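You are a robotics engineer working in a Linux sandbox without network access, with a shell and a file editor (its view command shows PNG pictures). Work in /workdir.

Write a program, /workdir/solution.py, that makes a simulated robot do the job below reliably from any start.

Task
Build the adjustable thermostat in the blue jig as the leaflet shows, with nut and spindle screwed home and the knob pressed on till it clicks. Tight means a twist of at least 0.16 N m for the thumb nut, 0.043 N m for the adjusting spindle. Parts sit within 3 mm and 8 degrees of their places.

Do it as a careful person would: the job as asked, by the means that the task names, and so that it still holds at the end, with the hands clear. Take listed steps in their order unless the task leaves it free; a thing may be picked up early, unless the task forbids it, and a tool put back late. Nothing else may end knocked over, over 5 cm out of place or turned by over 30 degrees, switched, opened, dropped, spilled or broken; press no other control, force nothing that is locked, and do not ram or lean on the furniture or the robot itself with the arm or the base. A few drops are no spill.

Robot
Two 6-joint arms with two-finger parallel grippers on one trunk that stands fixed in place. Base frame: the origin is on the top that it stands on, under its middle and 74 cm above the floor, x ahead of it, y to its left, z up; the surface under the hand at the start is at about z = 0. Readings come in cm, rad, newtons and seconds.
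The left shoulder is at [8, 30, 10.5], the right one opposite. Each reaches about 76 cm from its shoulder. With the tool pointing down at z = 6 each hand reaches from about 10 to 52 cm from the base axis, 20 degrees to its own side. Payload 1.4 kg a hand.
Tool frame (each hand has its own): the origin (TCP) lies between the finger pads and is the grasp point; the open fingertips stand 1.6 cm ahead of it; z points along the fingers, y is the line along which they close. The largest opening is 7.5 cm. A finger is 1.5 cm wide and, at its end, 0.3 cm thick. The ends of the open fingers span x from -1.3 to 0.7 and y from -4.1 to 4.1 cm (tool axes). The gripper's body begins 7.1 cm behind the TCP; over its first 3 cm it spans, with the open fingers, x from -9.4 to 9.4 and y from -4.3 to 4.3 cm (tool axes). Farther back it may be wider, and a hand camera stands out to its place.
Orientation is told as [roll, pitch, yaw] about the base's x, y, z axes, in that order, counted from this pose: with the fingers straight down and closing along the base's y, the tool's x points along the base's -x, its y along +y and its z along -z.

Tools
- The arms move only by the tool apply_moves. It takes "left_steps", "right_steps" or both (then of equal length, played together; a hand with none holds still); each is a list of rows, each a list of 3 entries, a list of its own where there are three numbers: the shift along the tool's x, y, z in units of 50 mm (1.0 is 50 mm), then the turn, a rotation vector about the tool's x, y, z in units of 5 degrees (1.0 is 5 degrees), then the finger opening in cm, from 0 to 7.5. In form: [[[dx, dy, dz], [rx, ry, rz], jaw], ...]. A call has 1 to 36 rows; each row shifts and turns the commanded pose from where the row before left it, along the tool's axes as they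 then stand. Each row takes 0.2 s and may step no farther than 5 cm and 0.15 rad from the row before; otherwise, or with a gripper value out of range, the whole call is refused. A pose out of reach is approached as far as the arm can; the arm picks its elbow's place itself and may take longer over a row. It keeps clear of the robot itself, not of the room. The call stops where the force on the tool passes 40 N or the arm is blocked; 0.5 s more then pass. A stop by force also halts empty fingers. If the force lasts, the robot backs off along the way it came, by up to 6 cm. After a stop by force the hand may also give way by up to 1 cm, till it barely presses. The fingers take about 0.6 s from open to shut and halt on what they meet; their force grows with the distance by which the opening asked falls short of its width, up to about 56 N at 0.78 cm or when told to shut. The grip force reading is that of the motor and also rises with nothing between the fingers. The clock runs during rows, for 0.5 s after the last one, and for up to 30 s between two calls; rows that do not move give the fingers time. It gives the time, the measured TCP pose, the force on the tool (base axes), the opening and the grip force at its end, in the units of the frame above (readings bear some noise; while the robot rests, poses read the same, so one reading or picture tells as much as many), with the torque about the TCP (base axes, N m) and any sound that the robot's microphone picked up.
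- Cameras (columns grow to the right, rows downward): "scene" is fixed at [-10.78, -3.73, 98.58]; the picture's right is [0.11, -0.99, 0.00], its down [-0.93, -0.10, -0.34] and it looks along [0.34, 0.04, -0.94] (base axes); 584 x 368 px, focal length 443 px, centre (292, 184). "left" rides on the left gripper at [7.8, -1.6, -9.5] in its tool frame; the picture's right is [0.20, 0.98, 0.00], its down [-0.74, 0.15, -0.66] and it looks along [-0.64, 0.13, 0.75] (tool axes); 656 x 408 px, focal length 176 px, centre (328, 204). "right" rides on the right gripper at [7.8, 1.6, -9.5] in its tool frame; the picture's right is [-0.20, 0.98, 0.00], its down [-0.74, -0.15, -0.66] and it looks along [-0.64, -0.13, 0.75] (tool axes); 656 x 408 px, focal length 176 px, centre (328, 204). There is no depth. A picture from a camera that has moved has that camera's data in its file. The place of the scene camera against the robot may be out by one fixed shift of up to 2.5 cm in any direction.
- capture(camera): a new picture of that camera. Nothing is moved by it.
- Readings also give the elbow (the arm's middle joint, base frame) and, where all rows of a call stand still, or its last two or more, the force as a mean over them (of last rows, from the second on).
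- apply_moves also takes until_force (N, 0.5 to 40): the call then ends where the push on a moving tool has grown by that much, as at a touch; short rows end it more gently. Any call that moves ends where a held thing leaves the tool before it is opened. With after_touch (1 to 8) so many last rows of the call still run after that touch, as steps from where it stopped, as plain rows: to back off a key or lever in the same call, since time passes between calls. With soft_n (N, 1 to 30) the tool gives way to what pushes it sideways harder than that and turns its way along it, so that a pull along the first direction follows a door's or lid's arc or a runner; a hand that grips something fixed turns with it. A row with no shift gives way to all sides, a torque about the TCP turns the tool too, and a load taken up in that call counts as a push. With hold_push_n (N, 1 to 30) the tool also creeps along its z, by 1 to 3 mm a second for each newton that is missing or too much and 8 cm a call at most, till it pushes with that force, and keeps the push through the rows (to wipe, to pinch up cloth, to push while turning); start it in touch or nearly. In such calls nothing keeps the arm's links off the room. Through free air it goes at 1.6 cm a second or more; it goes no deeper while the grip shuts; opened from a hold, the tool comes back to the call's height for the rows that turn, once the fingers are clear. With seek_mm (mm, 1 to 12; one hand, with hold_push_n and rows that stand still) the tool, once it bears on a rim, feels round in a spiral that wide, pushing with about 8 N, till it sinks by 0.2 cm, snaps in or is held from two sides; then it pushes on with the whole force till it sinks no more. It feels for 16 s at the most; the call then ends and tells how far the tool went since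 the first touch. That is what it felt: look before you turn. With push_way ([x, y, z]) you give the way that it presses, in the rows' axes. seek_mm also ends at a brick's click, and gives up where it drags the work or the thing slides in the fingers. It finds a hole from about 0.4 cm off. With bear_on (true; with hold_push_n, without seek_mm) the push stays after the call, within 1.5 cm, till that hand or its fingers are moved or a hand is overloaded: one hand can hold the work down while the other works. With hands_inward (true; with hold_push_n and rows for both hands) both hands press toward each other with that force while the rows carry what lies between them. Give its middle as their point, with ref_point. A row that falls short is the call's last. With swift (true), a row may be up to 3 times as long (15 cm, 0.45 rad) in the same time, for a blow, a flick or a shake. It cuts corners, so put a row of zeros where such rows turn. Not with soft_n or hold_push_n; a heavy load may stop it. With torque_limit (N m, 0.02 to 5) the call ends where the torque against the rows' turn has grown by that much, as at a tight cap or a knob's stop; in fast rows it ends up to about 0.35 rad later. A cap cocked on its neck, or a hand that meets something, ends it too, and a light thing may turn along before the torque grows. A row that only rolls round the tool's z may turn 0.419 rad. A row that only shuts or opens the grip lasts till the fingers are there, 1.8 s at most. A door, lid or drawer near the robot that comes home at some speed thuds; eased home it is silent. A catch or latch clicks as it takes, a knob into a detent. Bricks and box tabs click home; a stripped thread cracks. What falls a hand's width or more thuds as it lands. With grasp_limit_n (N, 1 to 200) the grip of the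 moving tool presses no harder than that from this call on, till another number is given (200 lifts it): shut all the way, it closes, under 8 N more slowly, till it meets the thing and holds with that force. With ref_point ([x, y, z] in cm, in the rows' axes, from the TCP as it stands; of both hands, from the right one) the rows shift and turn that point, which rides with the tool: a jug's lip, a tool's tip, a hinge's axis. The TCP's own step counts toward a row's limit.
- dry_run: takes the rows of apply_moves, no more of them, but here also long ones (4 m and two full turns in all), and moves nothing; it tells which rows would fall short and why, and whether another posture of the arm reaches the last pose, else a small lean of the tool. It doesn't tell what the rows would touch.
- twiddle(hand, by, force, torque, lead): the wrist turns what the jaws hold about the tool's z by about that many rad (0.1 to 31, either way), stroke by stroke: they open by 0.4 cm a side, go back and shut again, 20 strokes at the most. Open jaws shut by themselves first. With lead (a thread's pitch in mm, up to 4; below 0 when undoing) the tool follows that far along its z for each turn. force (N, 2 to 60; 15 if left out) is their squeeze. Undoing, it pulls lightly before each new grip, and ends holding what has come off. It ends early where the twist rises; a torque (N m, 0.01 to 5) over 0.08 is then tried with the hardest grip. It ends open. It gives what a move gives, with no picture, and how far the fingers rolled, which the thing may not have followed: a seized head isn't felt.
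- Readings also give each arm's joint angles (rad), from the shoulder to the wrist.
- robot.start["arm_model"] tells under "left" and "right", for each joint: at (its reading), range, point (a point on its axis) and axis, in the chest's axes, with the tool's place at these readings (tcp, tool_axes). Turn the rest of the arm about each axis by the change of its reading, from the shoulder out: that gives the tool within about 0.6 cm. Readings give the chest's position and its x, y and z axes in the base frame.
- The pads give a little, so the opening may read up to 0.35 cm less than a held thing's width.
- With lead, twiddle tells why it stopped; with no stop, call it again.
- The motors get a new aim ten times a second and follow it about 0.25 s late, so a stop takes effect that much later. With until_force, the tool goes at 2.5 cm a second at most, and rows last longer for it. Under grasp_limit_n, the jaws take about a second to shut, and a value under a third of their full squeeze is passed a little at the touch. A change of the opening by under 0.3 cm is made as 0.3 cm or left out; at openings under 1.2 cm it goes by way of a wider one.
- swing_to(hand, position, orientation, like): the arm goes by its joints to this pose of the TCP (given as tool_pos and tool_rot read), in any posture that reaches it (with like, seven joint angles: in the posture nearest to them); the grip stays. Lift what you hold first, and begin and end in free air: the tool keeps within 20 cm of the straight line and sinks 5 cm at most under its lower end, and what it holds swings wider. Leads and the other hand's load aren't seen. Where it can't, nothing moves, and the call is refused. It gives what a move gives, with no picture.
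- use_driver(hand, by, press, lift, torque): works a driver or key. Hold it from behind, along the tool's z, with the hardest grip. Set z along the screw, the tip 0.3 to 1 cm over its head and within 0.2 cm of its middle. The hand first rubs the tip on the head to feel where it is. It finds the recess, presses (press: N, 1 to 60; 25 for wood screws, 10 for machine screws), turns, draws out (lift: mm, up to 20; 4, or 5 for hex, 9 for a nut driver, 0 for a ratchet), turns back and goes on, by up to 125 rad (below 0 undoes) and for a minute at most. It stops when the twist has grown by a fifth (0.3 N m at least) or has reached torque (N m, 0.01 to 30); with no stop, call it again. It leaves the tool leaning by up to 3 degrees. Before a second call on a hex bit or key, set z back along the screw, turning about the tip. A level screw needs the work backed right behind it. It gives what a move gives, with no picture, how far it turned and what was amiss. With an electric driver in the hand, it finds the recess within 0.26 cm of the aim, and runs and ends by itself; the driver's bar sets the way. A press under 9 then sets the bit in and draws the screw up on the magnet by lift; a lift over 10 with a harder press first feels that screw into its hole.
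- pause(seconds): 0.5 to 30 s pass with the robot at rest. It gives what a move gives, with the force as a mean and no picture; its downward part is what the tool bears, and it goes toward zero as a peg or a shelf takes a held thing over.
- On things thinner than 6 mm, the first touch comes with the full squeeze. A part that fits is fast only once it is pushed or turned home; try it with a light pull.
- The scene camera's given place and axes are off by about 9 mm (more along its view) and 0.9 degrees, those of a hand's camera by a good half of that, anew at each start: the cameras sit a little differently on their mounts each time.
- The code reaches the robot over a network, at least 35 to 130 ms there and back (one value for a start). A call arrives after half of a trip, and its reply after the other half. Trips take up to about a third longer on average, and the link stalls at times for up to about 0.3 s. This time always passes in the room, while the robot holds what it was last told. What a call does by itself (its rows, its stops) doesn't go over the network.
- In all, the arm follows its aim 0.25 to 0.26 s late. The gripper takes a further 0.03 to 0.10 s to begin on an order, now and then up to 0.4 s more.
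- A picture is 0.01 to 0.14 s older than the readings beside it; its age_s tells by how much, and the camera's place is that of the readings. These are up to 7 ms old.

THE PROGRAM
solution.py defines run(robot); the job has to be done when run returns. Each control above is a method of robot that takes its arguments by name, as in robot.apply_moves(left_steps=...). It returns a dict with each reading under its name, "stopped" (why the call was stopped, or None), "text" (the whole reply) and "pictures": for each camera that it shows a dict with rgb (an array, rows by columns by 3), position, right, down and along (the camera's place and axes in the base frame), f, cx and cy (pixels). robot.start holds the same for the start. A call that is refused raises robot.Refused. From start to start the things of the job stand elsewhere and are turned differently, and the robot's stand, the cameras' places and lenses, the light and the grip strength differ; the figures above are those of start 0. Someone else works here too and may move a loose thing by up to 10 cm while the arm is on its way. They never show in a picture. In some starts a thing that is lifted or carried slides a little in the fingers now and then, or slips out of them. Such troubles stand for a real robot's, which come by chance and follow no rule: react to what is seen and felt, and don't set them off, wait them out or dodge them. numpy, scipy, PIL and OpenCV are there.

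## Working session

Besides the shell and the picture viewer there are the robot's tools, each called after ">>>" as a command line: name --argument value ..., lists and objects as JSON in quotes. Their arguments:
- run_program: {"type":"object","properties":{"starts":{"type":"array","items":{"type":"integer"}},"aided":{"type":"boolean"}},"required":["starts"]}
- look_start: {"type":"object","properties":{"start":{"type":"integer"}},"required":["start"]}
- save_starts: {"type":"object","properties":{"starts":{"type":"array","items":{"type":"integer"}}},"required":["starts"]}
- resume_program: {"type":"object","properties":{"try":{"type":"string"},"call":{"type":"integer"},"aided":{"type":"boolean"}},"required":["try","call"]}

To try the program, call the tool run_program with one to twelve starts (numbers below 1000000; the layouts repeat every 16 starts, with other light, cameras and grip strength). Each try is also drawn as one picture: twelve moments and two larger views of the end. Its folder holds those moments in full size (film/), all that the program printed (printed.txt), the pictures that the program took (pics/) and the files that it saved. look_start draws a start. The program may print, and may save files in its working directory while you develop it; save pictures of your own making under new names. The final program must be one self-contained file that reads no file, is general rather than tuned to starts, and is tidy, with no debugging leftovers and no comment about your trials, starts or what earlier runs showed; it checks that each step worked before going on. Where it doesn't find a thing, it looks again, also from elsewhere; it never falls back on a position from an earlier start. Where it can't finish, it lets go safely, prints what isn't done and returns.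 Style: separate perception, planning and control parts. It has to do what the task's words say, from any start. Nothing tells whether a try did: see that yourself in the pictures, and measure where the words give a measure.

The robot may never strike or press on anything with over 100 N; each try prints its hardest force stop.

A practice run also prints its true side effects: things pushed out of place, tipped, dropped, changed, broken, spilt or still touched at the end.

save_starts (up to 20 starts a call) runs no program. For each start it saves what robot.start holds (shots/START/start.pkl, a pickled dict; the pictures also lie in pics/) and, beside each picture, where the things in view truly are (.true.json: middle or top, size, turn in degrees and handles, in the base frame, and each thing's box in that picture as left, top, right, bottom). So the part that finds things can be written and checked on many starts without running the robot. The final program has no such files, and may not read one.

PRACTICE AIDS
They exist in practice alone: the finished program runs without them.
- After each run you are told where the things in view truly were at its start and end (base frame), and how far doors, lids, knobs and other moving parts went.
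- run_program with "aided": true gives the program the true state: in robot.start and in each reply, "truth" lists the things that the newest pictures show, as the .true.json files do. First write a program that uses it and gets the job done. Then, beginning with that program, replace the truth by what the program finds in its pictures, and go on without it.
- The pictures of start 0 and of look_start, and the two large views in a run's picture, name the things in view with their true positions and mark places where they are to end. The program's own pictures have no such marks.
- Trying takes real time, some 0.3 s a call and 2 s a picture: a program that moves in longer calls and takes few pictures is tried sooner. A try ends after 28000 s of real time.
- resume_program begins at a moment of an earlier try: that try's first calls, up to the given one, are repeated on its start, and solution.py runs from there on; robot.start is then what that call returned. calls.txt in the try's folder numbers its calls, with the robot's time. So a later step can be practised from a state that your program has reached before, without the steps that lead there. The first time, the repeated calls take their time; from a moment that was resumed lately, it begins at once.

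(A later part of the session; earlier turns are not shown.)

```bash
cd /workdir && cat src/c_fit.py
```

```text
from b_models import *
# =============================================================================
# Perception: what is known, and how well
# =============================================================================

def spread(shift, angle):
    """Covariance of a pose that is off by about so much along and about its axes."""
    return np.diag(np.r_[np.broadcast_to(shift, 3), np.broadcast_to(angle, 3)] ** 2)


class Frame:
    """A pose relative to a parent frame, and the solid that rides on it."""

    def __init__(self, local, parent=None, shape=None, name=""):
        self.local, self.parent, self.shape, self.name = np.array(local, float), parent, shape, name
        self.slots = None

    @property
    def world(self):
        return self.local if self.parent is None else self.parent.world @ self.local

    @property
    def place(self):
        return self.world[:3, 3]

    @property
    def middle(self):
        return carry(self.world, self.shape.middle)

    def chain(self):
        return [self] + (self.parent.chain() if self.parent else [])

    def put(self, world, parent=None):
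        self.parent, self.local = parent, world if parent is None else inverse(parent.world) @ world

    def nudge(self, twist):
        self.local = self.local @ pose(twist[:3], twist[3:])


class Numbers:
    """Unknown numbers that are estimated along with the frames."""

    def __init__(self, values):
        self.local, self.parent, self.slots = np.array(values, float), None, None

    def nudge(self, step):
        self.local = self.local + step


class Belief:
    """The joint Gaussian error of all frames and numbers (a Kalman filter)."""

    def __init__(self):
        self.members, self.covariance = [], np.zeros((0, 0))

    def reset(self, member, covariance, axes=None):
        """Forgets how the member was known; from now on it is as uncertain as given."""
        if member.slots is None:
            member.slots = len(self.covariance) + np.arange(len(covariance))
            self.covariance = np.pad(self.covariance, (0, len(covariance)))
            self.members.append(member)
        self.covariance[member.slots] = self.covariance[:, member.slots] = 0
        self.widen(member, covariance, axes)
        return member

    def widen(self, member, covariance, axes=None):
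        """Adds uncertainty, given in the member's own axes or in others."""
        if axes is not None:
            into = np.kron(np.eye(2), member.world[:3, :3].T @ axes)
            covariance = into @ covariance @ into.T
        self.covariance[np.ix_(member.slots, member.slots)] += covariance

    def mix(self, member, own_share, other, other_share):
        """The member's error becomes a linear blend of itself and another member's."""
        for matrix in (self.covariance, self.covariance.T):
            matrix[member.slots] = own_share * matrix[member.slots] + other_share @ matrix[other.slots]

    def of(self, member):
        return self.covariance[np.ix_(member.slots, member.slots)]

    def snapshot(self):
        return self.covariance.copy(), [(member.local, member.parent) for member in self.members]

    def restore(self, snapshot):
        self.covariance = np.pad(snapshot[0], (0, len(self.covariance) - len(snapshot[0])))
        for member, (local, parent) in zip(self.members, snapshot[1]):
            member.local, member.parent = local, parent


# =============================================================================
# Perception: pictures
# =============================================================================

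HUES = ((0.17, 0.29, 0.54), (0.20, 0.48, 0.32), (0.51, 0.39, 0.10), (0.60, 0.27, 0.13), (0.66, 0.18, 0.16),
        (0.34, 0.335, 0.325))
TINTS = ("blue", "green", "brass", "copper", "red", "light", "dark", "black", "pale")
TINT_OF = {**{name: number for number, name in enumerate(TINTS)}, "white": 5, "steel": 5, "zinc": 5}
LIGHT, DARK, BLACK, PALE = 5, 6, 7, 8


def tint_maps(rgb, even_out=False):
    """How much each pixel looks like each of the tints (0 to 255), with the table as the measure of grey.

    `even_out` discounts wide patches of glare and shade, for all tints but the pale one."""
    rgb = np.float32(rgb)
    few = rgb[::4, ::4].reshape(-1, 3)
    plain = few[(np.ptp(few, axis=1) < 0.3 * few.max(1)) & (few.max(1) > 40) & (few.max(1) < 175)]
    table = np.median(plain, axis=0) if len(plain) > 50 else np.full(3, 85.0)
    balanced = cv2.GaussianBlur(rgb, (0, 0), 0.6) * np.float32(table.mean() / table)
    total = balanced.sum(2, keepdims=True)
    hue = (balanced + 3) / (total + 9)
    hues = np.float32(HUES)
    likeness = (2 * hue @ hues.T - (hues ** 2).sum(1)) / 0.006
    likeness = np.exp(likeness - likeness.max(2, keepdims=True))
    likeness /= likeness.sum(2, keepdims=True)
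    brightness, grey = total / np.float32(table.sum()), likeness[..., 5:]
    pale = np.clip((brightness - 1.4) / 0.5, 0, 1)
    if even_out:
        levels = np.where((grey > 0.5) & (brightness > 0.45), np.minimum(brightness, 1.7), 1.0)[2::4, 2::4]
        levels = cv2.medianBlur(np.uint8(100 * levels), 25)
        brightness = brightness / cv2.resize(np.float32(levels) / 100, rgb.shape[1::-1])[..., None]
    light, black = np.clip((brightness - 1.25) / 0.5, 0, 1), np.clip((0.55 - brightness) / 0.25, 0, 1)
    maps = np.concatenate([likeness[..., :5], grey * light, grey * (1 - light - black), grey * black, pale], -1)
    return np.uint8(np.rint(255 * maps))


def camera_pose(picture):
    """Where the robot takes the picture's camera to be."""
    axes = np.transpose([picture["right"], picture["down"], picture["along"]])
    return pose(picture["position"], Rotation.from_matrix(axes).as_matrix())


class View:
    """A picture and the frame of its camera (x right, y down, z along the view)."""
    solids = ()      # the robot as it stood then, if it has moved on

    def __init__(self, picture, camera):
        self.camera, self.focal = camera, picture["f"]
        self.centre = np.array([picture["cx"], picture["cy"]]) - 0.5
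        self.rgb = picture["rgb"]
        self.size = np.array(self.rgb.shape[1::-1])

    def tints(self):
        return tint_maps(self.rgb)

    def freeze(self, robot_solids):
        """Makes the view stay valid after the robot has moved on."""
        self.camera = Frame(self.camera.world)
        self.solids = [Frame(inverse(self.camera.world) @ solid.world, self.camera, solid.shape) for solid in robot_solids]
        return self

    def project(self, points):
        local = carry(inverse(self.camera.world), points)
        return self.centre + self.focal * local[..., :2] / np.maximum(local[..., 2:], 1e-3), local[..., 2]

    def rays(self, pixels):
        flat = (np.asarray(pixels, float) - self.centre) / self.focal
        return unit(np.concatenate([flat, np.ones_like(flat[..., :1])], -1)) @ self.camera.world[:3, :3].T

    def onto_level(self, pixels, z):
        rays, eye = self.rays(pixels), self.camera.place
        return eye + rays * ((z - eye[2]) / np.minimum(rays[..., 2], -1e-3))[..., None]

    def holds(self, pixels, border=3):
        return ((pixels > border) & (pixels < self.size - 1 - border)).all(-1)

    def colours(self, pixels):
        """Interpolated colours along rows of pixels."""
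        if not pixels.size:
            return np.zeros(pixels.shape[:2] + (3,), np.float32)
        return cv2.remap(np.float32(self.rgb), np.float32(pixels), None, cv2.INTER_LINEAR, borderMode=cv2.BORDER_REPLICATE)


def first_hits(bodies, eye, rays):
    """Distance to the first body along each unit ray, the body's number and the piece's."""
    nearest, body_hit, piece_hit = np.full(len(rays), np.inf), np.full(len(rays), -1), np.full(len(rays), -1)
    for number, body in enumerate(bodies):
        towards = body.middle - eye
        beyond = towards @ towards - (body.shape.radius + 0.1) ** 2
        near = np.flatnonzero(rays @ towards > (np.sqrt(beyond) if beyond > 0 else -np.inf))
        if len(near):
            back = inverse(body.world)
            distance, piece = body.shape.cast(carry(back, eye), rays[near] @ back[:3, :3].T)
            closer = distance < nearest[near]
            hit = near[closer]
            nearest[hit], body_hit[hit], piece_hit[hit] = distance[closer], number, piece[closer]
    return nearest, body_hit, piece_hit


def paints_along(bodies, eye, rays):
    _, body, piece = first_hits(bodies, eye, rays)
    paints = [bodies[b].shape.pieces[p].paint if b >= 0 else "table" for b, p in zip(body, piece)]
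    return np.array(paints, dtype="U8")


# =============================================================================
# Perception: fitting solid models to pictures
# =============================================================================

EDGE_TRUST = 0.15     # neighbouring edge samples share their errors, so each counts for less
FINE_REACH = 1.3      # pixels within which the last step of a fit looks for an edge
TINT_REACH = 3.5      # farther off than this, edges are told apart by their tints


class Contour:
    """The visible edge samples of some bodies in one view."""

    def __init__(self, view, bodies, others=(), spacing=1.5):
        self.view, self.bodies = view, bodies
        eye = view.camera.place
        parts = [body.shape.contour(carry(inverse(body.world), eye)) for body in bodies]
        self.rows, self.outline = (np.concatenate([part[k] for part in parts]) for k in (0, 1))
        self.body = np.repeat(np.arange(len(bodies)), [len(part[0]) for part in parts])
        self.update()
        share = np.minimum(self.stretch * np.array([body.shape.step for body in bodies])[self.body] / spacing, 1)
        self._keep(view.holds(self.pixels) & (self.depth > 1.5) & (np.diff(np.floor(np.cumsum(share)), prepend=0) > 0))
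        everything = [*bodies, *(body for body in others if body not in bodies), *view.solids]
        beside = view.rays(self.pixels + 0.3 * self.normals * self.outline[:, None])
        self._keep(first_hits(everything, eye, beside)[0] > np.linalg.norm(self.points - eye, axis=1) - 0.1)
        self._rate(everything)

    def _keep(self, chosen):
        self.rows, self.body, self.outline = self.rows[chosen], self.body[chosen], self.outline[chosen]
        self.update()

    def update(self):
        """Projects the samples with the present poses."""
        poses = np.array([body.world for body in self.bodies])[self.body]
        turned = np.einsum("nij,nkj->nki", poses[:, :3, :3], self.rows.reshape(-1, 3, 3))
        self.points = turned[:, 0] + poses[:, :3, 3]
        self.pixels, self.depth = self.view.project(self.points)
        along = (self.view.project(self.points + 0.01 * turned[:, 1])[0] - self.pixels) * 100
        self.stretch = np.linalg.norm(along, axis=1)
        self.normals = unit(along[:, ::-1] * [1, -1])
        outward = self.view.project(self.points + 0.01 * turned[:, 2])[0] - self.pixels
        self.normals *= np.where((outward * self.normals).sum(1) < 0, -1, 1)[:, None]

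    def _rate(self, everything):
        """Notes for each sample how near the next edge lies and which paints it parts."""
        view, eye = self.view, self.view.camera.place
        self.crowd = np.full(len(self.pixels), 9.0)
        if len(self.pixels):
            pairs = cKDTree(self.pixels).query_pairs(3.0, output_type="ndarray")
            for i, j in (pairs.T, pairs.T[::-1]):
                offset = self.pixels[j] - self.pixels[i]
                across = np.abs((offset * self.normals[i]).sum(1))
                near = (across > 0.5) & ((offset ** 2).sum(1) - across ** 2 < 1.2)
                np.minimum.at(self.crowd, i[near], across[near])
        inner, outer = (paints_along(everything, eye, view.rays(self.pixels + side * self.normals))
                        for side in (-0.7, 0.7))
        self.clear = inner != outer
        self.inner, self.outer = (np.array([TINT_OF.get(paint, DARK) for paint in side], int) for side in (inner, outer))
        own_hand = np.array([body.shape in FINGERS for body in self.bodies])[self.body]
        self.on_finger = own_hand & self.clear
        self.usable = np.where(own_hand, self.clear, inner != "hand")

    def pixel_rates(self, frames):
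        """Pixels that each sample moves along its normal for each unit of each frame's twist."""
        view = self.view
        flat = (self.pixels - view.centre) / view.focal
        pull = np.c_[self.normals, -(self.normals * flat).sum(1)] * (view.focal / self.depth)[:, None]
        pull = pull @ view.camera.world[:3, :3].T
        rates, chains = np.zeros((len(pull), 6 * len(frames))), [body.chain() for body in self.bodies]
        for k, frame in enumerate(frames):
            sign = (np.array([frame in chain for chain in chains], float) - (frame in view.camera.chain()))[self.body]
            moved, t = np.flatnonzero(sign), frame.world
            both = np.c_[pull[moved] @ t[:3, :3], np.cross(self.points[moved] - t[:3, 3], pull[moved]) @ t[:3, :3]]
            rates[moved, 6 * k:6 * k + 6] = sign[moved, None] * both
        return rates

    def _line(self, chosen, steps):
        return self.pixels[chosen, None] + steps[None, :, None] * self.normals[chosen, None]

    def _sharp_edges(self, chosen, reach):
        """Offset along the normal to the likeliest change of colour, and its contrast."""
        steps = np.arange(-np.ceil(reach.max() * 2) - 3, np.ceil(reach.max() * 2) + 4) / 2
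        line, sideways = self._line(chosen, steps), self.normals[chosen, None, ::-1] * [1, -1]
        profile = sum(self.view.colours(line + k * sideways) for k in (-0.7, 0, 0.7)) / 3
        slope = np.linalg.norm(profile[:, 4:] + profile[:, 3:-1] - profile[:, 1:-3] - profile[:, :-4], axis=2) / 2
        steps = steps[2:-2]
        peaks = (slope[:, 1:-1] >= slope[:, :-2]) & (slope[:, 1:-1] > slope[:, 2:])
        merit = peaks * np.sqrt(slope[:, 1:-1]) * np.exp(-0.5 * (steps[1:-1] / (0.7 * reach[:, None])) ** 2)
        best, each = merit.argmax(1) + 1, np.arange(len(slope))
        before, top, after = slope[each, best - 1], slope[each, best], slope[each, best + 1]
        between = np.clip(0.5 * (before - after) / np.minimum(before - 2 * top + after, -1e-6), -1, 1)
        return steps[best] + 0.5 * between, top * (merit.max(1) > 0)

    def _tint_edges(self, chosen, reach):
        """Offset along the normal to the likeliest change from the inner tint to the outer one."""
        steps = np.arange(-int(reach.max()) - 3, int(reach.max()) + 4)
        x, y = np.clip(np.rint(self._line(chosen, steps)).astype(int), 0, self.view.size - 1).transpose(2, 0, 1)
        tints, finger = self.view.tints, self.on_finger[chosen, None]

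        def share_of(tint):
            tint = tint[chosen, None]
            shaded = (tint == DARK) & (self.inner[chosen, None] != BLACK)
            return tints[y, x, tint] / 255 + shaded * tints[y, x, BLACK] / 255
        inner = share_of(self.inner)
        outer = np.where(finger, 1 - inner, share_of(self.outer))
        falls, rises = (p[:, :-5] + p[:, 1:-4] - p[:, 4:-1] - p[:, 5:] for p in (inner, -outer))
        change, steps = np.minimum(falls, rises + 0.5) / 2, steps[:-5] + 2.5
        best = (change * np.exp(-0.5 * (steps / (0.8 * reach[:, None])) ** 2)).argmax(1)
        top = np.maximum(change[np.arange(len(best)), best], 0)
        share = (np.abs(steps - steps[best, None]) < 3.5) * np.maximum(change - 0.5 * top[:, None], 0) + 1e-9
        return (share * steps).sum(1) / share.sum(1), 40 * top * (top > 0.3)

    def measure(self, reach):
        """Looks for each sample's edge within so many pixels."""
        self.reach = reach = np.broadcast_to(reach, len(self.pixels))
        self.offsets, self.contrast = np.zeros((2, len(self.pixels)))
        far = (reach > TINT_REACH) & ((self.inner != self.outer) | self.on_finger)
        for chosen, finder in ((reach <= TINT_REACH, self._sharp_edges), (far, self._tint_edges)):
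            chosen = np.flatnonzero(chosen & self.usable)
            if len(chosen):
                self.offsets[chosen], self.contrast[chosen] = finder(chosen, reach[chosen])

    def weights(self, misses):
        variance = np.where(self.clear, 0.25, 0.6) ** 2 + 18 / np.maximum(self.contrast, 0.1) ** 2
        variance += np.where(self.crowd < 2.6, np.where(self.clear, 0.35, 1.5), 0) ** 2 + (0.2 * (self.reach - 1.2)) ** 2
        return EDGE_TRUST * (self.contrast > 0) / variance / (1 + (misses / (0.45 * self.reach)) ** 2) ** 2

    def tally(self, bodies):
        """How many of the bodies' clear samples lie on an edge, and how many there are."""
        own = np.array([body in bodies for body in self.bodies])[self.body] & self.clear & self.usable
        return np.array([(own & (np.abs(self.offsets) < 0.8) & (self.contrast > 9)).sum(), own.sum()])


class Fit:
    """Moves the uncertain frames till the models' edges lie on those in the pictures.

    `sightings` are pairs (view, bodies); `others` only hide things.  With `only`, all
    other frames count as exact and the belief is left as it was."""

    def __init__(self, belief, sightings, others=(), only=None, widest=40.0):
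        chains = [frame for view, bodies in sightings for body in (view.camera, *bodies) for frame in body.chain()]
        self.frames = frames = only or [frame for frame in dict.fromkeys(chains) if frame.slots is not None]
        slots = np.concatenate([frame.slots for frame in frames])
        prior, starts = belief.covariance[np.ix_(slots, slots)], [frame.local for frame in frames]
        moved, cap, drift, fine_rounds = np.zeros(len(slots)), None, np.inf, 0
        while fine_rounds < 2:
            if drift > 1.0:
                self.contours, drift = [Contour(view, bodies, others) for view, bodies in sightings], 0.0
            rates = [contour.pixel_rates(frames) for contour in self.contours]
            reaches = [FINE_REACH + 2.5 * np.sqrt(np.maximum(((r @ prior) * r).sum(1), 0)) for r in rates]
            cap = min(widest, max(r.max(initial=0) for r in reaches)) if cap is None else 0.68 * cap
            cap = max(cap, FINE_REACH)
            fine_rounds += cap == FINE_REACH
            for contour, reach in zip(self.contours, reaches):
                contour.measure(np.minimum(reach, cap))
            step = np.zeros(len(slots))
            for _ in range(3):
                normal, right = np.zeros_like(prior), np.zeros(len(slots))
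                for contour, r in zip(self.contours, rates):
                    weighted = r.T * contour.weights(contour.offsets - r @ step)
                    normal, right = normal + weighted @ r, right + weighted @ contour.offsets
                gain = np.linalg.inv(np.eye(len(slots)) + normal @ prior)
                pull = gain @ (right + normal @ moved)
                step = prior @ pull - moved
            moved += step
            for k, (frame, start) in enumerate(zip(frames, starts)):
                frame.local = start
                frame.nudge(moved[6 * k:6 * k + 6])
            for contour in self.contours:
                contour.update()
            drift += max(np.abs(r @ step).max(initial=0) for r in rates)
        for contour in self.contours:
            contour.measure(1.5)
        self.moved = dict(zip(frames, moved.reshape(-1, 6)))
        if not only:
            links = belief.covariance[:, slots]
            for member in belief.members:
                if member not in frames:
                    member.nudge(links[member.slots] @ pull)
            shrunk = belief.covariance - links @ gain @ normal @ links.T
            belief.covariance = (shrunk + shrunk.T) / 2

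    def seen(self, *bodies):
        """How many clear edge samples of the bodies the pictures should show."""
        return sum(contour.tally(bodies)[1] for contour in self.contours)

    def match(self, *bodies):
        """The share of those that they do show."""
        return sum(contour.tally(bodies)[0] for contour in self.contours) / max(self.seen(*bodies), 1)
```

```bash
cd /workdir && cat src/d_find.py src/e_kinematics.py
```

```text
from c_fit import *
# =============================================================================
# Perception: finding things on the table
# =============================================================================

CELL = 0.5
CELLS = np.stack(np.meshgrid(np.arange(-6, 70, CELL), np.arange(-76, 76, CELL), indexing="ij"), -1)
SQUARE_ON = -np.pi / 2       # the yaw of something that faces the robot
FAR_EDGE = 54.0              # nothing farther ahead can be picked up


def at_level(places, level):
    return np.concatenate([places, np.broadcast_to(level, places.shape[:-1])[..., None]], -1)


def box_sum(layer, size):
    """For each cell, the sum over a box of this size around it."""
    cells = tuple(int(s / CELL) // 2 * 2 + 1 for s in size)
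    return cv2.boxFilter(layer.astype(np.float32), -1, cells, normalize=False, borderType=cv2.BORDER_CONSTANT)


def distances_to(mask):
    return cv2.distanceTransform((~mask).astype(np.uint8), cv2.DIST_L2, 5) * CELL


def grown(mask, by):
    return distances_to(mask) <= by


def around(point, radius):
    return np.linalg.norm(CELLS - point[:2], axis=-1) < radius


def at_cells(layer, points):
    """What the layer holds in the cells that these points lie over."""
    cells = np.clip(np.rint((points[..., :2] - CELLS[0, 0]) / CELL).astype(int), 0, np.array(layer.shape) - 1)
    return layer[cells[..., 0], cells[..., 1]]


def footprint(things):
    """The cells that the things stand on."""
    points, mask = at_level(CELLS, 0.1).reshape(-1, 3), np.zeros(CELLS.shape[:2], bool)
    for thing in things:
        mask |= thing.shape.distance(carry(inverse(thing.world), points), 0.1).reshape(mask.shape) < 0.1
    return mask


class Still(View):
    """A frozen view, made ready for searching; `scenery` is what is known to stand on the table."""
    COARSE = 4

    def __init__(self, view, scenery=()):
        self.__dict__.update(view.__dict__, tints=tint_maps(view.rgb, True))
        pixels = np.stack(np.meshgrid(*(np.arange(0, size, self.COARSE) + 1.5 for size in self.size)), -1)
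        rays, kernel = self.rays(pixels.reshape(-1, 2)), np.ones((3, 3), np.uint8)
        robot, known = (np.minimum(first_hits(solids, self.camera.place, rays)[0], 1e3).reshape(pixels.shape[:2])
                        for solids in (self.solids, scenery))
        self.ranges = np.where(cv2.erode(robot, kernel) < 1e3, -1.0, cv2.dilate(known, kernel))
        backed = cv2.resize(np.uint8(self.ranges < 1e3), self.size, interpolation=cv2.INTER_NEAREST)
        self.tints[..., LIGHT] += self.tints[..., DARK] // 4 * 3 * backed      # on a fixture, any grey stands out
        self.tints[..., BLACK] = cv2.dilate(self.tints[..., BLACK], kernel)
        self.blot_out(())

    def blot_out(self, parts):
        """Hides the parts that have been told, so that they are not mistaken for others."""
        mask = np.zeros(self.size[::-1], np.uint8)
        for part in parts:
            pixels, depth = self.project(carry(part.world, part.shape.edges[::3, :3]))
            if depth.min() > 1:
                cv2.fillConvexPoly(mask, cv2.convexHull(np.int32(np.rint(pixels))), 1)
        self.untold = cv2.dilate(mask, np.ones((3, 3), np.uint8)) == 0

    def sample(self, points, facing=UP):
        """The row and column of points on a surface, and the pixels per cm that each is seen with (0: hidden)."""
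        pixels, depth = self.project(points)
        framed = self.holds(pixels) & (depth > 1)
        x, y = np.moveaxis(np.rint(pixels * framed[..., None]).astype(int), -1, 0)
        towards = self.camera.place - points
        distance, height = np.linalg.norm(towards, axis=-1), np.maximum((towards * facing).sum(-1), 0)
        seen = framed & (distance < self.ranges[y // self.COARSE, x // self.COARSE] + 0.5) & (height > 0.4 * distance)
        return (y, x), seen * np.minimum(self.focal * np.sqrt(height / np.maximum(depth, 1) ** 3), 1.3 * self.focal / distance)


def tints_at(stills, points, tints=slice(None), facing=UP):
    """The tints that the stills show at these points, the sharpest counting most, and where they show any."""
    total, weights = 0, 0
    for still in stills:
        pixel, sharpness = still.sample(points, facing)
        weight = np.minimum(sharpness, 10.0) ** 3
        shown = still.tints[(*pixel, tints)]
        total, weights = total + (shown.T * (weight * still.untold[pixel]).T).T, weights + weight
    return (total.T / np.maximum(255 * weights.T, 1e-6)).T, weights > 0


def covered(stills, level):
    """How sure it is that something other than the table lies in each cell: every still that sees it says so."""
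    bare, seen = np.zeros(CELLS.shape[:2]), np.zeros(CELLS.shape[:2], bool)
    for still in stills:
        pixel, sharpness = still.sample(at_level(CELLS, level))
        dark, black, pale = np.moveaxis(still.tints[pixel][..., DARK:] / 255, -1, 0)
        bare = np.maximum(bare, (sharpness > 2) * (dark + black) * (1 - pale))
        seen |= sharpness > 2
    return seen * (1 - bare), seen


def find_fixtures(stills):
    """Rough poses of the jig, the board and the rack: patches of their colour with bare table around."""
    tints, seen = tints_at(stills, at_level(CELLS, 1.2))
    found = {}
    for name, paint in (("jig", "blue"), ("board", "green"), ("rack", "green")):
        size = np.ptp(SHAPES[name].box, axis=0)[:2]
        colour, table = tints[..., TINT_OF[paint]], tints[..., DARK] + tints[..., BLACK]
        inside = box_sum(colour, size) / (box_sum(seen, size) + 0.15 * size.prod() / CELL ** 2)
        border = box_sum(table, size + 5) - box_sum(table, size)
        score = inside * border / (box_sum(seen, size + 5) - box_sum(seen, size) + 20 / CELL ** 2)
        best = np.unravel_index(score.argmax(), score.shape)
        if score[best] > 0.2:
            found[name] = pose((*CELLS[best], 0), SQUARE_ON)
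            tints[(np.abs(CELLS - CELLS[best]) < size[::-1] / 2 + 2).all(-1), TINT_OF[paint]] = 0
    return found


def find_leaflets(stills):
    """The standing leaflets: long straight borders, facing the robot, between the table and a pale sheet."""
    pale, count = np.zeros((2, *CELLS.shape[:2]))
    for still in stills:
        pixel, sharpness = still.sample(at_level(CELLS, 0.0))
        pale, count = pale + (sharpness > 2) * still.tints[(*pixel, PALE)] / 255, count + (sharpness > 2)
    pale, seen = pale / np.maximum(count, 1), count > 0
    width, leaflets = SHAPES["leaflet"].box[1, 0] * 2, []
    along, across = np.arange(-90, 90, CELL), np.arange(20, 80, CELL)

    def turned(layer, yaw):
        """The layer in the axes of a leaflet with this yaw: rows lead away from the robot."""
        places = carry(pose(rotation=yaw), at_level(np.stack(np.meshgrid(along, across), -1), 0.0))
        return cv2.remap(layer.astype(np.float32), np.float32((places[..., :2] - CELLS[0, 0])[..., ::-1] / CELL), None,
                         cv2.INTER_LINEAR)
    while len(leaflets) < 3:
        best = (0.15,)
        for yaw in SQUARE_ON + np.radians(np.arange(-70, 71, 1.5)):
            sheet, table, known = (box_sum(turned(layer, yaw), (0, 2.5)) / 5 for layer in (pale, seen - pale, seen))
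            border = np.roll(sheet, -3, 0) * np.roll(table, 3, 0)
            score = box_sum(1.3 * border - 0.3 * np.roll(known, -3, 0), (width - 1, 0)) * CELL / width
            row, column = np.unravel_index(score.argmax(), score.shape)
            best = max(best, (score[row, column], yaw, along[column], across[row]))
        if len(best) == 1:
            break
        leaflets.append(Frame(pose(rotation=best[1]) @ pose((*best[2:], 0)), None, SHAPES["leaflet"], "leaflet"))
        pale, seen = (layer * ~grown(footprint(leaflets), 3.0) for layer in (pale, seen))
    return leaflets


def find_strangers(stills, things):
    """The cells in which something stands that is none of the known things."""
    tints = tints_at(stills, at_level(CELLS, 0.6))[0]
    filled = (tints[..., :LIGHT].sum(-1) > 0.4) | ((covered(stills, 0.4)[0] > 0.5) & (tints[..., LIGHT] > 0.4))
    filled &= ~grown(footprint(things), 1.3) & (CELLS[..., 0] < FAR_EDGE)
    return filled & (box_sum(filled, (2.0, 2.0)) * CELL ** 2 > 1.2)


# =============================================================================
# Perception: telling the parts
# =============================================================================

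Guess = collections.namedtuple("Guess", "score where")
BY_SIZE = ("bracket", "bridge", "bimetal", "copper", "brass", "spindle", "spacer", "ring", "nut", "knob", "washer", "tube", "pin")
CLARITY = {"knob": 0.75, "nut": 0.75}      # the share of their edges that show at best
POSSIBLE, LIKELY, SURE = 0.6, 0.97, 1.12      # scores of guesses
LEVELS = {"jig": (2.19,), "board": (BOARD_TOP, PEG_SEAT), "rack": (RACK_FLOOR, RAIL_TOP)}


def attitudes_of(name):
    return ["lying"] if name == "spindle" else ["upright"]


class Stencil:
    """Points on a part at rest over the origin and around it, the way they face, and the part's tints."""
    INNER = 24

    def __init__(self, name, attitude):
        shape, step, random = SHAPES[name], 0.05, np.random.default_rng(0)
        rest = pose(rotation=ATTITUDES[attitude])
        corners = carry(rest, np.vstack([shape.edges[:, :3], np.zeros(3)]))
        low, high = corners.min(0), corners.max(0)
        places = np.stack(np.meshgrid(*(np.arange(low[k] - 1, high[k] + 1, step) for k in (0, 1))), -1)
        eye = np.array([0, 0, 500.0])
        rays = unit(at_level(places, 0.0).reshape(-1, 3) - eye)
        distance, _, piece = first_hits([Frame(rest, None, shape)], eye, rays)
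        solid = np.isfinite(distance).reshape(places.shape[:2])
        depth, gap = (cv2.distanceTransform(np.uint8(mask), cv2.DIST_L2, 5).ravel() * step for mask in (solid, ~solid))
        inner = np.r_[depth.argmax(), random.choice(np.flatnonzero(depth > min(0.1, 0.6 * depth.max())), self.INNER - 1)]
        outer = random.choice(np.flatnonzero((gap > 0.35) & (gap < 0.6)), 20)
        tops = eye + rays[inner] * distance[inner, None]
        origin = np.r_[tops[0, :2], low[2]]
        self.rest, self.probes = pose(-origin) @ rest, 1
        self.points = np.vstack([tops, at_level(places.reshape(-1, 2)[outer], np.median(tops[:, 2]))]) - origin
        self.facing = np.tile(UP, (len(self.points), 1))
        self.tints = np.array([TINT_OF.get(shape.pieces[k].paint, BLACK) for k in piece[np.r_[inner, 20 * [inner[0]]]]])
        if name == "knob" and attitude != "lying":
            self._use_wall(shape.box[1, 0])

    def _use_wall(self, radius):
        """For a round part whose ends shine like the table."""
        count, inner = np.arange(len(self.points)), np.arange(len(self.points)) < self.INNER
        outward = np.c_[np.cos(2.4 * count), np.sin(2.4 * count), 0 * count]
        self.points = np.where(inner[:, None], radius * outward + np.outer(0.5 + count % 3 / 4, UP), (radius + 0.6) * outward)
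        self.facing, self.probes = np.where(inner[:, None], outward, unit(outward + UP)), 5

    def contrast(self, stills, poses, stride=1):
        """How much more the part's tints show in it than around it, with the stencil at each of these poses."""
        points, facing = carry_all(poses, self.points[::stride]), self.facing[::stride] @ np.swapaxes(poses[:, :3, :3], 1, 2)
        shown, seen = tints_at(stills, points, self.tints[::stride], facing)
        inner, outer = (((shown * seen)[:, some].sum(1) + guess) / (seen[:, some].sum(1) + 1)
                        for some, guess in ((slice(self.INNER // stride), 0.2), (slice(self.INNER // stride, None), 0.2)))
        return inner - outer


stencil = functools.cache(Stencil)


def resting_places(area, fixtures, fine):
    """Points of the area on the table and on the fixtures' ledges."""
    shifts = CELL * np.array([(0, 0), (0.5, 0), (0, 0.5), (0.5, 0.5)][:4 if fine else 1])
    layers = [(area & ~footprint(fixtures), 0.0)]
    for fixture in fixtures:
        for level in LEVELS[fixture.name]:
            ledge = footprint([fixture])
            if level == PEG_SEAT:
                pegs = carry(fixture.world, at_level(np.array(BOARD_PEGS), 0.0))[:, :2]
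                ledge &= np.linalg.norm(CELLS[:, :, None] - pegs, axis=-1).min(-1) < 1.4
            layers.append((area & ledge, level))
    return np.vstack([at_level(CELLS[mask] + shift, level) for mask, level in layers for shift in shifts])


def likely_poses(stills, name, attitude, places, count=20):
    """The poses at which the part's tints show in it and not around it, best first."""
    pattern = stencil(name, attitude)
    probes = slice(pattern.probes)
    shown = tints_at(stills, places[:, None] + pattern.points[probes], pattern.tints[probes], pattern.facing[probes])[0].max(1)
    places = places[np.argsort(-shown)[:min((shown > 0.08).sum(), 2000 * pattern.probes)]]
    period = 2 * np.pi if attitude == "lying" else np.pi / 12 if name in ROUND else np.pi / 2 if name == "tube" else 2 * np.pi
    yaws = np.arange(0, period - 0.01, np.pi / 12)
    place, yaw = np.indices((len(places), len(yaws))).reshape(2, -1)
    poses = np.array([pose(rotation=angle) for angle in yaws])[yaw]
    poses[:, :3, 3], yaws = places[place], yaws[yaw]
    for stride, keep in ((4, 1500), (1, 500)):
        contrast = pattern.contrast(stills, poses, stride)
        best = np.argsort(-contrast)[:min(keep, (contrast > 0.08).sum())]
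        poses, yaws = poses[best], yaws[best]
    found = []
    while len(poses) and len(found) < count:
        found.append(poses[0] @ pattern.rest)
        apart = np.abs(poses[:, :3, 3] - poses[0, :3, 3]) > [0.8, 0.8, 0.1]
        distinct = apart.any(1) | (np.abs(wrap(yaws - yaws[0], period)) > 0.6)
        poses, yaws = poses[distinct], yaws[distinct]
    return found


def appraise(stills, name, attitude, where, others):
    """Fits a part near this pose to the stills that show it best; edges and tints make up the score."""
    belief, pattern = Belief(), stencil(name, attitude)
    on_rails = abs(carry(where, carry(inverse(pattern.rest), np.zeros(3)))[2] - RAIL_TOP) < 0.01
    part = belief.reset(Frame(where, None, SHAPES[name], name), spread(0.0, 0.0))
    belief.widen(part, spread((0.33, 0.33, 0.02 + 0.1 * on_rails), (0.005 + 0.08 * on_rails,) * 2 + (0.12,)), np.eye(3))
    laid, inner = where @ inverse(pattern.rest), slice(pattern.INNER)
    sharpness = np.array([np.minimum(still.sample(carry(laid, pattern.points[inner]), pattern.facing[inner])[1], 12).mean()
                          for still in stills])
    views = [copy.copy(stills[k]) for k in np.argsort(-sharpness)[:4] if sharpness[k] > 0.55 * sharpness.max()]
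    if not views:
        return Guess(0.0, where)
    for view in views:
        view.camera = belief.reset(Frame(view.camera.world), spread(0.05, 0.003))
    fit = Fit(belief, [(view, [part]) for view in views], others)
    edges = min(fit.match(part) / CLARITY.get(name, 1.0), 1.0) * fit.seen(part) / (fit.seen(part) + 4)
    return Guess(edges + 0.5 * min(pattern.contrast(stills, (part.world @ inverse(pattern.rest))[None])[0], 0.85), part.world)


def is_alike(name, first, second):
    """Whether the part looks the same at both poses."""
    twist = twist_between(first, second)
    turned = tilt_of(inverse(first) @ second) if name in (*ROUND, "tube") else np.linalg.norm(twist[3:])
    return np.linalg.norm(twist[:3]) < 0.6 and turned < 0.4


def guess_part(stills, name, attitudes, places, others):
    """The distinct poses that a part may have, best first."""
    guesses = []
    for attitude in attitudes:
        for rank, where in enumerate(likely_poses(stills, name, attitude, places)):
            if rank > 5 and max(guess.score for guess in guesses) > SURE:
                break
            guesses.append(appraise(stills, name, attitude, where, others))
    guesses.sort(key=lambda guess: -guess.score)
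    return [guess for k, guess in enumerate(guesses) if not any(is_alike(name, guess.where, g.where) for g in guesses[:k])]
from c_fit import *
# =============================================================================
# Control: an arm's kinematics
# =============================================================================

def turns_about(axis, angles):
    """Rotation matrices about one axis, for an array of angles."""
    cross = np.cross(np.eye(3), axis)
    angles = np.asarray(angles)[..., None, None]
    return np.eye(3) + np.sin(angles) * cross + (1 - np.cos(angles)) * (cross @ cross)


class Kinematics:
    """Base yaw, three parallel pitch joints, wrist bend and wrist roll; all methods take arrays."""
    JOINTS = [0, 1, 3, 4, 5, 6]

    def __init__(self, model, chest):
        self.at, self.range, points, axes = (np.array(model[key], float)[self.JOINTS]
                                             for key in ("at", "range", "point", "axis"))
        self.points, self.axes = points + chest, unit(axes)
        self.tool = pose(np.add(model["tcp"], chest), Rotation.from_matrix(np.transpose(model["tool_axes"])).as_matrix())
        straight = self.at + np.arcsin(self.axes[5] @ self.axes[1]) * np.eye(6)[4]
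        self.points, self.axes = self.joints(straight)
        self.tool, self.at = self.tool_pose(straight), straight
        self.wrist = self.points[5] + self.axes[5] * ((self.points[4] - self.points[5]) @ self.axes[5])

    def links(self, q):
        """How each link is displaced from the reference posture."""
        q = np.asarray(q, float)
        result, total = [], np.eye(4)
        for j in range(6):
            step = np.zeros(q.shape[:-1] + (4, 4))
            step[..., :3, :3] = turns_about(self.axes[j], q[..., j] - self.at[j])
            step[..., :3, 3], step[..., 3, 3] = self.points[j] - step[..., :3, :3] @ self.points[j], 1
            total = total @ step
            result.append(total)
        return np.stack(result, -3)

    def tool_pose(self, q):
        return self.links(q)[..., 5, :, :] @ self.tool

    def joints(self, q):
        """A point on each joint's axis, and the axes."""
        links = self.links(q)
        turned = [np.einsum("...jab,jb->...ja", links[..., :3, :3], v) for v in (self.points, self.axes)]
        return turned[0] + links[..., :3, 3], turned[1]

    def jacobian(self, q, point):
        """Shift of a point on the tool, and its turn, for each joint's turn (base axes)."""
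        points, axes = self.joints(q)
        return np.c_[np.cross(axes, point - points), axes].T

    def solve(self, poses):
        """Joint angles for tool poses, and how far they stay from their limits (negative: beyond)."""
        displaced = poses @ inverse(self.tool)
        wrist = displaced[..., :3, :3] @ self.wrist + displaced[..., :3, 3] - self.points[0]
        outward = np.cross(self.axes[1], UP)
        yaw = np.arctan2(wrist @ np.cross(self.axes[0], outward), wrist @ outward)
        back = turns_about(self.axes[0], -yaw)
        basis = self.axes[[4, 1, 5]]
        m = basis @ back @ displaced[..., :3, :3] @ basis.T
        pitch = np.arctan2(m[..., 0, 2], m[..., 2, 2])
        bend, roll = np.arcsin(np.clip(-m[..., 1, 2], -1, 1)), np.arctan2(m[..., 1, 0], m[..., 1, 1])
        flat = UP + 1j * outward
        shoulder, elbow, knuckle = self.points[1:4] @ flat
        aim = ((back @ wrist[..., None])[..., 0] + self.points[0]) @ flat - shoulder
        aim = aim + np.exp(1j * pitch) * (knuckle - self.wrist @ flat)
        upper, lower = elbow - shoulder, knuckle - elbow
        cosine = (np.abs(aim) ** 2 - abs(upper) ** 2 - abs(lower) ** 2) / (2 * abs(upper * lower))
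        fold = np.arccos(np.clip(cosine, -1, 1)) - np.angle(lower / upper)
        lift = np.angle(aim / (upper + np.exp(1j * fold) * lower))
        q = self.at + np.stack([yaw, lift, fold, pitch - lift - fold, bend, roll], -1)
        margin = np.minimum(q - self.range[:, 0], self.range[:, 1] - q).min(-1)
        return q, np.minimum(margin, 0.93 - np.abs(cosine))
```

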